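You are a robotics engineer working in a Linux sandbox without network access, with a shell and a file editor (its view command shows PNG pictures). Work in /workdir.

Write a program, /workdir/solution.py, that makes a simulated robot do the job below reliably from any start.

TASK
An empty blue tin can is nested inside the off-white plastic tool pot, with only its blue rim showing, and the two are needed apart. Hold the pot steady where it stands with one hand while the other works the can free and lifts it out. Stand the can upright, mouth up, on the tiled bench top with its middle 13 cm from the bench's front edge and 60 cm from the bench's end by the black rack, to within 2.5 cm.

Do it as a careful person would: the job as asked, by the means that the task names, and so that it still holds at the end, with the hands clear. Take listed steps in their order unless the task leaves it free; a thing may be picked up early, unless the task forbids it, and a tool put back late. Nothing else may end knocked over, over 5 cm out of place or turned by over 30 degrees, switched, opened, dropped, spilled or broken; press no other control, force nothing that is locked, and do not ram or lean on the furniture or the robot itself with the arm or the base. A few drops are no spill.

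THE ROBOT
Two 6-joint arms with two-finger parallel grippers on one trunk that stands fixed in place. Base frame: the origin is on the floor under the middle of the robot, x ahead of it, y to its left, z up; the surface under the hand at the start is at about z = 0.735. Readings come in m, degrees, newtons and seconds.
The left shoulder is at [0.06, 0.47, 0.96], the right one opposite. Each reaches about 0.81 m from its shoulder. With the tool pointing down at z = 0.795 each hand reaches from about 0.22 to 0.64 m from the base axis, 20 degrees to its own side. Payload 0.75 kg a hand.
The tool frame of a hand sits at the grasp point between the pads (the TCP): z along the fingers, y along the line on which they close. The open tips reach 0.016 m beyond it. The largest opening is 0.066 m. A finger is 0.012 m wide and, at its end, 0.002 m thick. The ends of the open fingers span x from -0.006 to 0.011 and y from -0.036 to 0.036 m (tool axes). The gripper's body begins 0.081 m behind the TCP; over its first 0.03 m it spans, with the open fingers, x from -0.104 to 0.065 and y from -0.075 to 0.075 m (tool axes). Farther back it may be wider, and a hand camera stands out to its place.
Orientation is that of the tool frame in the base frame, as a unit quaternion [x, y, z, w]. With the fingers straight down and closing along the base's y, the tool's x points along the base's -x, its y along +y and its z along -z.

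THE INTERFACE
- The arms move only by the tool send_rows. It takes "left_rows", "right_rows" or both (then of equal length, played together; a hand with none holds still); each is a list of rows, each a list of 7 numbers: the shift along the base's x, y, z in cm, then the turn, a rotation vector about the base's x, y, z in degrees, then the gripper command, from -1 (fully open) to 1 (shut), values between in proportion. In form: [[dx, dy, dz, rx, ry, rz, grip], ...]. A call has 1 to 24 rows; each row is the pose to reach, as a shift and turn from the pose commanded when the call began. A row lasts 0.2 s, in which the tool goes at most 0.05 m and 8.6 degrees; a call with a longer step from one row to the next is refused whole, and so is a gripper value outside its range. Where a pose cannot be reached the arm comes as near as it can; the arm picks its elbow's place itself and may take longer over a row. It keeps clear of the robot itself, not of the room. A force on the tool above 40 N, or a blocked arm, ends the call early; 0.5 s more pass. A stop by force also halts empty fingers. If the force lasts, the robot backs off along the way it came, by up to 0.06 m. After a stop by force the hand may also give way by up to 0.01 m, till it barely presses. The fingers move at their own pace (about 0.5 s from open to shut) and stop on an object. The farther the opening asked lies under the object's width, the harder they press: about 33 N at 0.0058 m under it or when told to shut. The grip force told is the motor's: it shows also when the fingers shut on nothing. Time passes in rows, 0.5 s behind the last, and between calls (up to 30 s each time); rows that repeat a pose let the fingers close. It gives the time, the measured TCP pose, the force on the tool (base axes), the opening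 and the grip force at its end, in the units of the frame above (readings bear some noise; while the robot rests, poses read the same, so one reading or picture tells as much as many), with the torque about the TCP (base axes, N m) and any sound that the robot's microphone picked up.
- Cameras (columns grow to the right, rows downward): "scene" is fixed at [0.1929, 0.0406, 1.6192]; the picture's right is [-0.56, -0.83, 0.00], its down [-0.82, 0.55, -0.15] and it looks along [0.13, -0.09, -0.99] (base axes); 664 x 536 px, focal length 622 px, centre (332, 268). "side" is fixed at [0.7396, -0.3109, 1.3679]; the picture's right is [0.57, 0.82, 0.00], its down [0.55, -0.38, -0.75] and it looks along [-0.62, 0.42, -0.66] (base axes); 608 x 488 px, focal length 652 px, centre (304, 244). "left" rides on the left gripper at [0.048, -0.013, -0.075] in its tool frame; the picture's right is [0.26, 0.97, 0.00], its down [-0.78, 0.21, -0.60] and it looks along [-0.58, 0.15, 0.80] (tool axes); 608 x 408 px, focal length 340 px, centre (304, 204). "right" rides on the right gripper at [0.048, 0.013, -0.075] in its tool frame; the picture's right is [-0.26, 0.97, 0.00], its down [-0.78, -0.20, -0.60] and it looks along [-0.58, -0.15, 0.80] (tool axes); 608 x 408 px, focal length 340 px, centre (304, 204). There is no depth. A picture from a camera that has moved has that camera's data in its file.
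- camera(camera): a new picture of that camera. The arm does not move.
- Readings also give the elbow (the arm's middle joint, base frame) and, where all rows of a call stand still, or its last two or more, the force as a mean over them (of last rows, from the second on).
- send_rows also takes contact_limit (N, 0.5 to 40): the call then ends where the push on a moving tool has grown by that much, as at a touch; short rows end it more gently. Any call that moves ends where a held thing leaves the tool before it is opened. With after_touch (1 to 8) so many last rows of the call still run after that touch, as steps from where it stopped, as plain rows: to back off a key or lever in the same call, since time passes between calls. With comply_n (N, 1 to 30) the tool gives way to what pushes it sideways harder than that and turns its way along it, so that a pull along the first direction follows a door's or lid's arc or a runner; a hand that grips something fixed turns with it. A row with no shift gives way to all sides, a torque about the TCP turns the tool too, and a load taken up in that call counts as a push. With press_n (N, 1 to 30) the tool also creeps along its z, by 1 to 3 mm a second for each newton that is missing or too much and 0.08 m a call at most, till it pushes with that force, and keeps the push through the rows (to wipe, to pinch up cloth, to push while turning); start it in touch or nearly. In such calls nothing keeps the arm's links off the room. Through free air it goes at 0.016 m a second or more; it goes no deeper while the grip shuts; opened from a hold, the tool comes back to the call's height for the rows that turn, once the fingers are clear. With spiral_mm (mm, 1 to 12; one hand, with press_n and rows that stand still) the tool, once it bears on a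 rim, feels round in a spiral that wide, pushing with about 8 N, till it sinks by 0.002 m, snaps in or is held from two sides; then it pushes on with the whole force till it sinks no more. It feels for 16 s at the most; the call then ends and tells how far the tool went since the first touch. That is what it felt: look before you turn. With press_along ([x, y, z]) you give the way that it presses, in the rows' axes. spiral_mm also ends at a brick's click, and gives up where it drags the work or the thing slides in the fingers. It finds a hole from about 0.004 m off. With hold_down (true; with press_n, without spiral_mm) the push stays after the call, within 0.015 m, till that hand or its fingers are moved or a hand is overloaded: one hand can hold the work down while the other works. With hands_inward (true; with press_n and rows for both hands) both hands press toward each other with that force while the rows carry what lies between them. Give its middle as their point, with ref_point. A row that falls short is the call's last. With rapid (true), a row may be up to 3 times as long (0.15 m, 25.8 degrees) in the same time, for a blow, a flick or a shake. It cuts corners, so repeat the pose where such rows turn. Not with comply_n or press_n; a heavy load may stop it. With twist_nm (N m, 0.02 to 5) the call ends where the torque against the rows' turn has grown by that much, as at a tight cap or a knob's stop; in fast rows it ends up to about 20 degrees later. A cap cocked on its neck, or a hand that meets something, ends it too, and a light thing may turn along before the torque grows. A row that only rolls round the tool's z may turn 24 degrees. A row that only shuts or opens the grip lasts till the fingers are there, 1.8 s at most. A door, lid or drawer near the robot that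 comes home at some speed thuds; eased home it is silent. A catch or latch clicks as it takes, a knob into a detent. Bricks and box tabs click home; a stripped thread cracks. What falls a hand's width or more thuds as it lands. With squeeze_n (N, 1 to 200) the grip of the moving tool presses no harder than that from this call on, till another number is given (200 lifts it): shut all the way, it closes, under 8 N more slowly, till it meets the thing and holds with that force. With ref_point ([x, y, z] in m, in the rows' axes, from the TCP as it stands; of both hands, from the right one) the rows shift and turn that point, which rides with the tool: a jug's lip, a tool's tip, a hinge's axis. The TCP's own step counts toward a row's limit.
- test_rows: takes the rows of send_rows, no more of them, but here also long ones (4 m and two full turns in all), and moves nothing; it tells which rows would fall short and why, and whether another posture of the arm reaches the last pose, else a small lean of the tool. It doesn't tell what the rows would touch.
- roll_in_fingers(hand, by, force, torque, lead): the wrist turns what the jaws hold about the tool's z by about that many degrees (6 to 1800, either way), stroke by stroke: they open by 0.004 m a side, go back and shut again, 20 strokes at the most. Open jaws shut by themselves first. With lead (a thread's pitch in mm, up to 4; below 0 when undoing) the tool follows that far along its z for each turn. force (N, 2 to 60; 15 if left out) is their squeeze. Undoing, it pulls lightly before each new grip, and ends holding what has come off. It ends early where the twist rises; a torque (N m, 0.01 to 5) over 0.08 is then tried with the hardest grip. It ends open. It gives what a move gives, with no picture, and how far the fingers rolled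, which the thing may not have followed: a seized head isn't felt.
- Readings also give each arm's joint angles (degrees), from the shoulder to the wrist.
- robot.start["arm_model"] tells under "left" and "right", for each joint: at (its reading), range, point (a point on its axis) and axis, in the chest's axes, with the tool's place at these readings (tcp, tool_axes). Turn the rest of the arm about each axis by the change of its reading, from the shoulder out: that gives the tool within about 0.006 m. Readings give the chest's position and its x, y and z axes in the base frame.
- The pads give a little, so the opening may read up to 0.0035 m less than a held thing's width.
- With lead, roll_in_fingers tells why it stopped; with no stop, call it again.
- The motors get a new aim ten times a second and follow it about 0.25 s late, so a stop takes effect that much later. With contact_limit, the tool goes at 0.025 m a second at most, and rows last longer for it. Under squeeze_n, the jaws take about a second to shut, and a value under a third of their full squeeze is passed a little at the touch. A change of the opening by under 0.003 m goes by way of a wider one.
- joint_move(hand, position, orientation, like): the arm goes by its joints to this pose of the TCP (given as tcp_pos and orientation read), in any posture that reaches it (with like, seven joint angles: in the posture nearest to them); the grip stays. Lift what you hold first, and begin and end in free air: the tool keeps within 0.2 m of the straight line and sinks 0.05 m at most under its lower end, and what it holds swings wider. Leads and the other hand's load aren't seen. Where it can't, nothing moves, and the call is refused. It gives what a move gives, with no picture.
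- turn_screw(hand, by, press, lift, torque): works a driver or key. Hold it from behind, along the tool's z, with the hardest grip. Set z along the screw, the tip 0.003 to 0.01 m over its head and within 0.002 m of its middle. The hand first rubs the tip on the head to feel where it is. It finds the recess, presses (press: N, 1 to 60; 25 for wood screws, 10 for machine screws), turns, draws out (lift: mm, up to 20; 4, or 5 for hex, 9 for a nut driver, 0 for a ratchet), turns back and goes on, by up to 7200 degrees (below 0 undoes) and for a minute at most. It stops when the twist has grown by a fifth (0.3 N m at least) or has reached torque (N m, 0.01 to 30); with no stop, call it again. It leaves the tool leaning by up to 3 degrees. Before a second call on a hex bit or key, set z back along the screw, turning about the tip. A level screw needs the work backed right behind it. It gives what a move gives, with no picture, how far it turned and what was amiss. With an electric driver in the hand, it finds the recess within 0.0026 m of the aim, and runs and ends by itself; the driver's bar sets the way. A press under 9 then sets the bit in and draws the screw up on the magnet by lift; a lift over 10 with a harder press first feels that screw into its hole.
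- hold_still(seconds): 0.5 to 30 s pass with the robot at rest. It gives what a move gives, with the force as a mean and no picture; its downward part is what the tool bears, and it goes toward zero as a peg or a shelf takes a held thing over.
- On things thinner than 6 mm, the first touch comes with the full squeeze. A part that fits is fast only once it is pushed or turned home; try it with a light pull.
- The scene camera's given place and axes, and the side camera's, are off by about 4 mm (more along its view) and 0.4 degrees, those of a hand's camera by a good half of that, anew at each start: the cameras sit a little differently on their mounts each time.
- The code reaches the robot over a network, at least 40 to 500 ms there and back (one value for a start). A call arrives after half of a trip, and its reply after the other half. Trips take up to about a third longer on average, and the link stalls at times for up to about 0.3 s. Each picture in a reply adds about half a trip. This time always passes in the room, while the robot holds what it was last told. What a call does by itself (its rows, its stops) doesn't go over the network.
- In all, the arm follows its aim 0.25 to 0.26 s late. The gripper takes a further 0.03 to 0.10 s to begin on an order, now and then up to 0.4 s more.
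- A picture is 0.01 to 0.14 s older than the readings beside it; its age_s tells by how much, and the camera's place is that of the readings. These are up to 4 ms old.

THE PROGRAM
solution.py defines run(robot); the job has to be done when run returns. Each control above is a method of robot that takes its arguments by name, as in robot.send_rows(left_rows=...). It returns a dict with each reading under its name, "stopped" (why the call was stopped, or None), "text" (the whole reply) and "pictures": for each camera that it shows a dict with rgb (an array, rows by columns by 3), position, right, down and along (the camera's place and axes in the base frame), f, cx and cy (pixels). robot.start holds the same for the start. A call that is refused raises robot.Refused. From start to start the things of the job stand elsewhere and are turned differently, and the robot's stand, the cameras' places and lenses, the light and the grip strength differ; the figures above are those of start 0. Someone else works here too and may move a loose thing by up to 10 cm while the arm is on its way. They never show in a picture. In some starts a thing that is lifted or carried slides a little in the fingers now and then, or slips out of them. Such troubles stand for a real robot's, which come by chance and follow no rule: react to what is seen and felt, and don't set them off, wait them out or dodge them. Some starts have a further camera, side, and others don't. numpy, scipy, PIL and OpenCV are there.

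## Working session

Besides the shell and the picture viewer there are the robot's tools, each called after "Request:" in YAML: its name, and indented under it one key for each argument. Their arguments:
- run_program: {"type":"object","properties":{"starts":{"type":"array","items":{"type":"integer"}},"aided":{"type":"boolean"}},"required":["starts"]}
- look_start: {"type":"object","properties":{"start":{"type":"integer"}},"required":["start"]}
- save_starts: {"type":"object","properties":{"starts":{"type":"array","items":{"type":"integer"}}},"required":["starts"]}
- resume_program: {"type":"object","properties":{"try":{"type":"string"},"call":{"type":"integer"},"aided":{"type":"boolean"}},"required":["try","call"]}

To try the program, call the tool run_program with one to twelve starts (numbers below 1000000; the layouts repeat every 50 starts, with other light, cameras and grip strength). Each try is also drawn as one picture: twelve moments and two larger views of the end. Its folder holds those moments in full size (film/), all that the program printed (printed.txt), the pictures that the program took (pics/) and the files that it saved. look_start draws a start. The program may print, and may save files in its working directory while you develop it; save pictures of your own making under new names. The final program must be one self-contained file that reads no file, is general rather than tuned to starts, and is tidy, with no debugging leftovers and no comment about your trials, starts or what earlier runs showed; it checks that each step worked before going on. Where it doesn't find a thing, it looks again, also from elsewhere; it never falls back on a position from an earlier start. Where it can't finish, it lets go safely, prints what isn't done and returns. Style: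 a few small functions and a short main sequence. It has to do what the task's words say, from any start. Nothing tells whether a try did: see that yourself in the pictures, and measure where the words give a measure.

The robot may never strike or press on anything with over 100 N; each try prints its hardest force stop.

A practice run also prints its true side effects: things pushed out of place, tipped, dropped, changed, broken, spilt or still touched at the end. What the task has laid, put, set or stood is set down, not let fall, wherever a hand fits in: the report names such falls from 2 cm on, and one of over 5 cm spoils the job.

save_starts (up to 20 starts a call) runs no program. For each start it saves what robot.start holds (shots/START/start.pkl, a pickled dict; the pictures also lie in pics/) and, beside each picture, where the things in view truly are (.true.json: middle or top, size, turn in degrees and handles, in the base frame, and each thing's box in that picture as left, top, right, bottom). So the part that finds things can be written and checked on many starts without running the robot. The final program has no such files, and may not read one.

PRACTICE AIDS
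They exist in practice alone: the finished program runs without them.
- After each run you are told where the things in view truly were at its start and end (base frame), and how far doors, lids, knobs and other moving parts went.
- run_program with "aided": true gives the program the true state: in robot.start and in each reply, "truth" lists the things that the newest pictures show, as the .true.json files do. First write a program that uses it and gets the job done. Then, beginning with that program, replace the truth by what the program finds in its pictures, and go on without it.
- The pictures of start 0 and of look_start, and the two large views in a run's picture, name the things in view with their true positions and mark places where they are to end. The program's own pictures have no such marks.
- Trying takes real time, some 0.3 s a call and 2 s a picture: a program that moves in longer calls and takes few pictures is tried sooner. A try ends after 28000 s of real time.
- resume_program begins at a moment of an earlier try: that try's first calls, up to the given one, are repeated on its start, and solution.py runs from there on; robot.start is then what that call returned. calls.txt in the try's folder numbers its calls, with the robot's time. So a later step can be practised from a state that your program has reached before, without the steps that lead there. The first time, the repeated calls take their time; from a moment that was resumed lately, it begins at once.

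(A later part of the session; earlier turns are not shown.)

```bash
cd /workdir && for d in runs/04[1-9]_* runs/050_*; do s=${d##*start}; s=${s%%_*}; l=$((s%50)); case $l in 11|3|16|7|15|28|2) echo "$d layout $l calls $(wc -l < $d/calls.txt): $(grep -E 'Setback|Done|Not done' $d/printed.txt | tr '\n' '|' | cut -c1-220)";; esac; done; echo; for d in runs/04[1-9]_* runs/050_*; do s=${d##*start}; s=${s%%_*}; l=$((s%50)); case $l in 6|27|44|10|9|45|32) echo "$d layout $l calls $(wc -l < $d/calls.txt): $(grep -E 'Setback|Done|Not done' $d/printed.txt | tr '\n' '|' | cut -c1-220)";; esac; done; echo; grep -h "too_far" runs/0[23]*/solution.py runs/04*/solution.py | sort | uniq -c; cat dev/debug.py; grep -n "DBG" dev/p[123].py | cut -c1-200; ls runs | sed 's/.*start//' | sort -n | uniq | tail -40 | tr '\n' ' '
```

```text
runs/041_start303 layout 3 calls 121: Done|
runs/042_start303 layout 3 calls 125: Done|
runs/042_start328 layout 28 calls 76: Done|
runs/044_start303 layout 3 calls 120: Done|
runs/045_start303 layout 3 calls 121: Done|
runs/047_start303 layout 3 calls 140: Setback: the pot slipped off the fingers|Done|
runs/047_start328 layout 28 calls 74: Done|
runs/048_start303 layout 3 calls 121: Done|
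runs/048_start353 layout 3 calls 74: Done|
runs/049_start652 layout 2 calls 75: Done: the can stands at its place, apart from the pot.|
runs/049_start707 layout 7 calls 67: Done: the can stands at its place, apart from the pot.|
runs/050_start761 layout 11 calls 68: Done: the can stands at its place, apart from the pot.|
runs/050_start816 layout 16 calls 68: Done: the can stands at its place, apart from the pot.|

runs/041_start456 layout 6 calls 135: Done|
runs/041_start459 layout 9 calls 153: Done|
runs/041_start460 layout 10 calls 117: Done|
runs/041_start477 layout 27 calls 120: Done|
runs/041_start482 layout 32 calls 133: Done|
runs/041_start494 layout 44 calls 122: Done|
runs/041_start495 layout 45 calls 127: Done|
runs/041_start610 layout 10 calls 138: Done|
runs/042_start494 layout 44 calls 122: Done|
runs/043_start344 layout 44 calls 196: Setback: the fingers do not come to lie well on the pot's rim|Done|
runs/043_start494 layout 44 calls 126: Done|
runs/044_start344 layout 44 calls 131: Done|
runs/044_start459 layout 9 calls 117: Done|
runs/044_start495 layout 45 calls 240: Setback: the fingers do not get into the can|Setback: the fingers do not get into the can|Done|
runs/044_start610 layout 10 calls 131: Done|
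runs/045_start344 layout 44 calls 124: Done|
runs/045_start495 layout 45 calls 122: Done|
runs/047_start494 layout 44 calls 130: Done|
runs/048_start344 layout 44 calls 117: Done|
runs/048_start494 layout 44 calls 119: Done|
runs/049_start744 layout 44 calls 117: Done: the can stands at its place, apart from the pot.|
runs/050_start794 layout 44 calls 127: Done: the can stands at its place, apart from the pot.|
runs/050_start827 layout 27 calls 118: Done: the can stands at its place, apart from the pot.|
runs/050_start860 layout 10 calls 123: Done: the can stands at its place, apart from the pot.|

     24             slide_pot(taker, pot, can, (too_far + 0.005) * heading(bearing(holder.shoulder - pot)))
     24         if too_far > 0.01:
    156         slide = (too_far + 0.005) * heading(bearing(holder.shoulder - pot))
     72         slide = (too_far + 0.02) * heading(bearing(holder.shoulder - pot))
    228     if too_far > 0.01:
    252     too_far, room = apart(pot, holder.shoulder) - job.reach, apart(pot, job.goal)


# ---- development hooks
import pickle, time
np.set_printoptions(precision=4, suppress=True, linewidth=220)
LOG = []
class Spy:
    def __init__(s, robot): s._r = robot; s.start = robot.start; s.Refused = robot.Refused; s.truth = robot.start.get('truth'); s.clock = 0; s.n = 0
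    def __getattr__(s, name):
        def call(**k):
            r = getattr(s._r, name)(**k); LOG.append((name, k, r)); s.n += 1
            s.truth = r.get('truth', s.truth); s.clock = r.get('clock', s.clock); return r
        return call
    def things(s):
        return ' '.join('%s %s y%s t%s;' % (t['name'][-3:], t['centre'], t.get('yaw'), t.get('tilt')) for t in s.truth or [] if t['name'] in ('white tool pot', 'blue tool can'))
def _wrap(name, text):
    f = getattr(Arm, name)
    def g(self, *a, **k):
        r = None
        try:
            r = f(self, *a, **k); return r
        finally: print(f'{self.robot.n:3d} t{self.robot.clock:.0f} {self.name[0].upper()} {name}', text(self, r, *a, **k))
    setattr(Arm, name, g)
_mm = lambda v: (np.array(v) * 1000).round(1)
_st = lambda s: f"F {s.reading('wrist_force')} gap {s.reading('finger_gap')} | {s.robot.things()}"
_wrap('move', lambda s, r, p, A, *a, **k: f"{p} err {_mm(s.pose()[0]-p)} {np.degrees(rotvec(s.pose()[1]@A.T)).round(1)} " + _st(s))
_wrap('jump', lambda s, r, p, A: f"{p} err {_mm(s.pose()[0]-p)} q {s.reading('joint angles')} lean {np.degrees(np.arccos(-A[2,2])):.0f}")
_wrap('set_gap', lambda s, r, g: f"{g} at {s.pose()[0]} " + _st(s))
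def _lk(s, v):
    s.view = v; q = getattr(v, 'quality', (0, 0))
    return f"{v.registered} q {q[0]:.2f} {q[1]} twist {np.degrees(rotvec(s.twist)).round(1)} shift {_mm(s.shift)}"
_wrap('look', _lk)
_wrap('find', lambda s, r, v, near, reach: f"{v.name} {r} score {s.view.score:.2f} moved {_mm(r-near) if r is not None else None}")
_run = run
def run(robot):
    try: _run(Spy(robot))
    finally: pickle.dump(LOG, open('log.pkl', 'wb'))

_fm = find_mouth
def find_mouth(view, radius, near, reach, rise=0.0, least_score=0.55):
    r = _fm(view, radius, near, reach, rise, least_score); print('     mouth', radius, r, 'score %.2f' % view.score); return r
_fg = find_goal
def find_goal(*a):
    r = _fg(*a); print('     GOAL', r); return r

_print = print
def print(*a):
    with open('trace.txt', 'a') as f: _print(*a, file=f)
    if str(a[0]).startswith(('Setback', 'Done', 'Not', 'REFUSED', 'RUBS')): _print(*[str(x)[:110] if not str(x).startswith('Done') else 'Done' for x in a])
dev/p1.py:219:    view.quality = matches.mean(), len(matches), change  #DBG
dev/p1.py:257:    view.score = score  #DBG
dev/p2.py:80:            print("STOP", self.reply["stopped"][:90], self.reading("joint angles"), self.reading("finger_gap"))  #DBG
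dev/p2.py:103:                print("REFUSED jump")  #DBG
dev/p2.py:246:        print("     held", None if mouth is None else ((mouth - expected) * 1000).round(1))  #DBG
dev/p3.py:31:    print("     ENDS", (np.array(ends) * 1000).round(0))  #DBG
dev/p3.py:70:        print("PRESS", round(short * 1000, 1))  #DBG
dev/p3.py:154:        print("     drift", round(drift * 1000, 1))  #DBG
dev/p3.py:161:            print("RUBS", lag)  #DBG
485 494 495 496 500 511 522 533 535 544 555 566 577 585 588 599 610 621 630 641 652 663 674 685 696 707 718 729 744 758 761 772 783 794 805 816 827 838 849 860 
```

```bash
cd /workdir && for r in $(ls runs | cut -c1-3 | sort -u | tail -24); do d=$(ls -d runs/${r}_* | head -1); echo "$r n=$(ls -d runs/${r}_* | wc -l) $(grep -h -E '^HOLDING_REACH' $d/solution.py | cut -c1-22) $(grep -h -o -E 'too_far \+ [0-9.]+' $d/solution.py)"; done; for d in runs/03[0-9]_* runs/040_*; do s=${d##*start}; s=${s%%_*}; l=$((s%50)); case $l in 6|27|44|10|9|45|32|11|16) echo "$d L$l calls $(wc -l < $d/calls.txt): $(grep -E 'Setback|Done|Not done' $d/printed.txt | tr '\n' '|' | cut -c1-200)";; esac; done; grep -E "STOP|PRESS|drift|RUBS" runs/043_start344/trace.txt | cut -c1-170 | head -40
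```

```text
027 n=10 HOLDING_REACH = 0.815  too_far + 0.005
028 n=12 HOLDING_REACH = 0.815  too_far + 0.005
029 n=1  
030 n=8 HOLDING_REACH = 0.815  too_far + 0.005
031 n=1  
032 n=1  
033 n=1 HOLDING_REACH = 0.815  too_far + 0.005
034 n=12 HOLDING_REACH = 0.815  too_far + 0.005
035 n=8 HOLDING_REACH = 0.815  too_far + 0.005
036 n=12 HOLDING_REACH = 0.815  too_far + 0.005
037 n=12 HOLDING_REACH = 0.815  too_far + 0.005
038 n=8 HOLDING_REACH = 0.815  too_far + 0.005
039 n=12 HOLDING_REACH = 0.815  too_far + 0.005
040 n=1 HOLDING_REACH = 0.815  too_far + 0.005
041 n=12 HOLDING_REACH = 0.815  too_far + 0.005
042 n=12 HOLDING_REACH = 0.815  too_far + 0.005
043 n=12 HOLDING_REACH = 0.815  too_far + 0.005
044 n=12 HOLDING_REACH = 0.815  too_far + 0.02
045 n=12 HOLDING_REACH = 0.815  too_far + 0.02
046 n=12 HOLDING_REACH = 0.815  too_far + 0.02
047 n=12 HOLDING_REACH = 0.815  too_far + 0.02
048 n=12 HOLDING_REACH = 0.815  too_far + 0.02
049 n=12 HOLDING_REACH = 0.815  too_far + 0.02
050 n=10 HOLDING_REACH = 0.815  too_far + 0.02
runs/037_start456 L6 calls 124: Done|
runs/037_start459 L9 calls 143: Done|
runs/037_start460 L10 calls 123: Done|
runs/037_start477 L27 calls 125: Done|
runs/037_start482 L32 calls 129: Done|
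runs/037_start494 L44 calls 124: Done|
runs/037_start495 L45 calls 119: Done|
runs/039_start511 L11 calls 101: Done: the can stands at its place, apart from the pot.|
runs/039_start544 L44 calls 123: Done: the can stands at its place, apart from the pot.|
runs/039_start566 L16 calls 74: Done: the can stands at its place, apart from the pot.|
runs/039_start577 L27 calls 129: Done: the can stands at its place, apart from the pot.|
runs/039_start610 L10 calls 191: Setback: the fingers do not come to lie well on the pot's rim|Done: the can stands at its place, apart from the pot.|
runs/040_start610 L10 calls 119: Done|
PRESS 7.0
PRESS 6.0
PRESS 5.0
PRESS 5.0
PRESS 1.5
     drift 1.0
     drift 1.0
     drift 0.9
     drift 0.9
```

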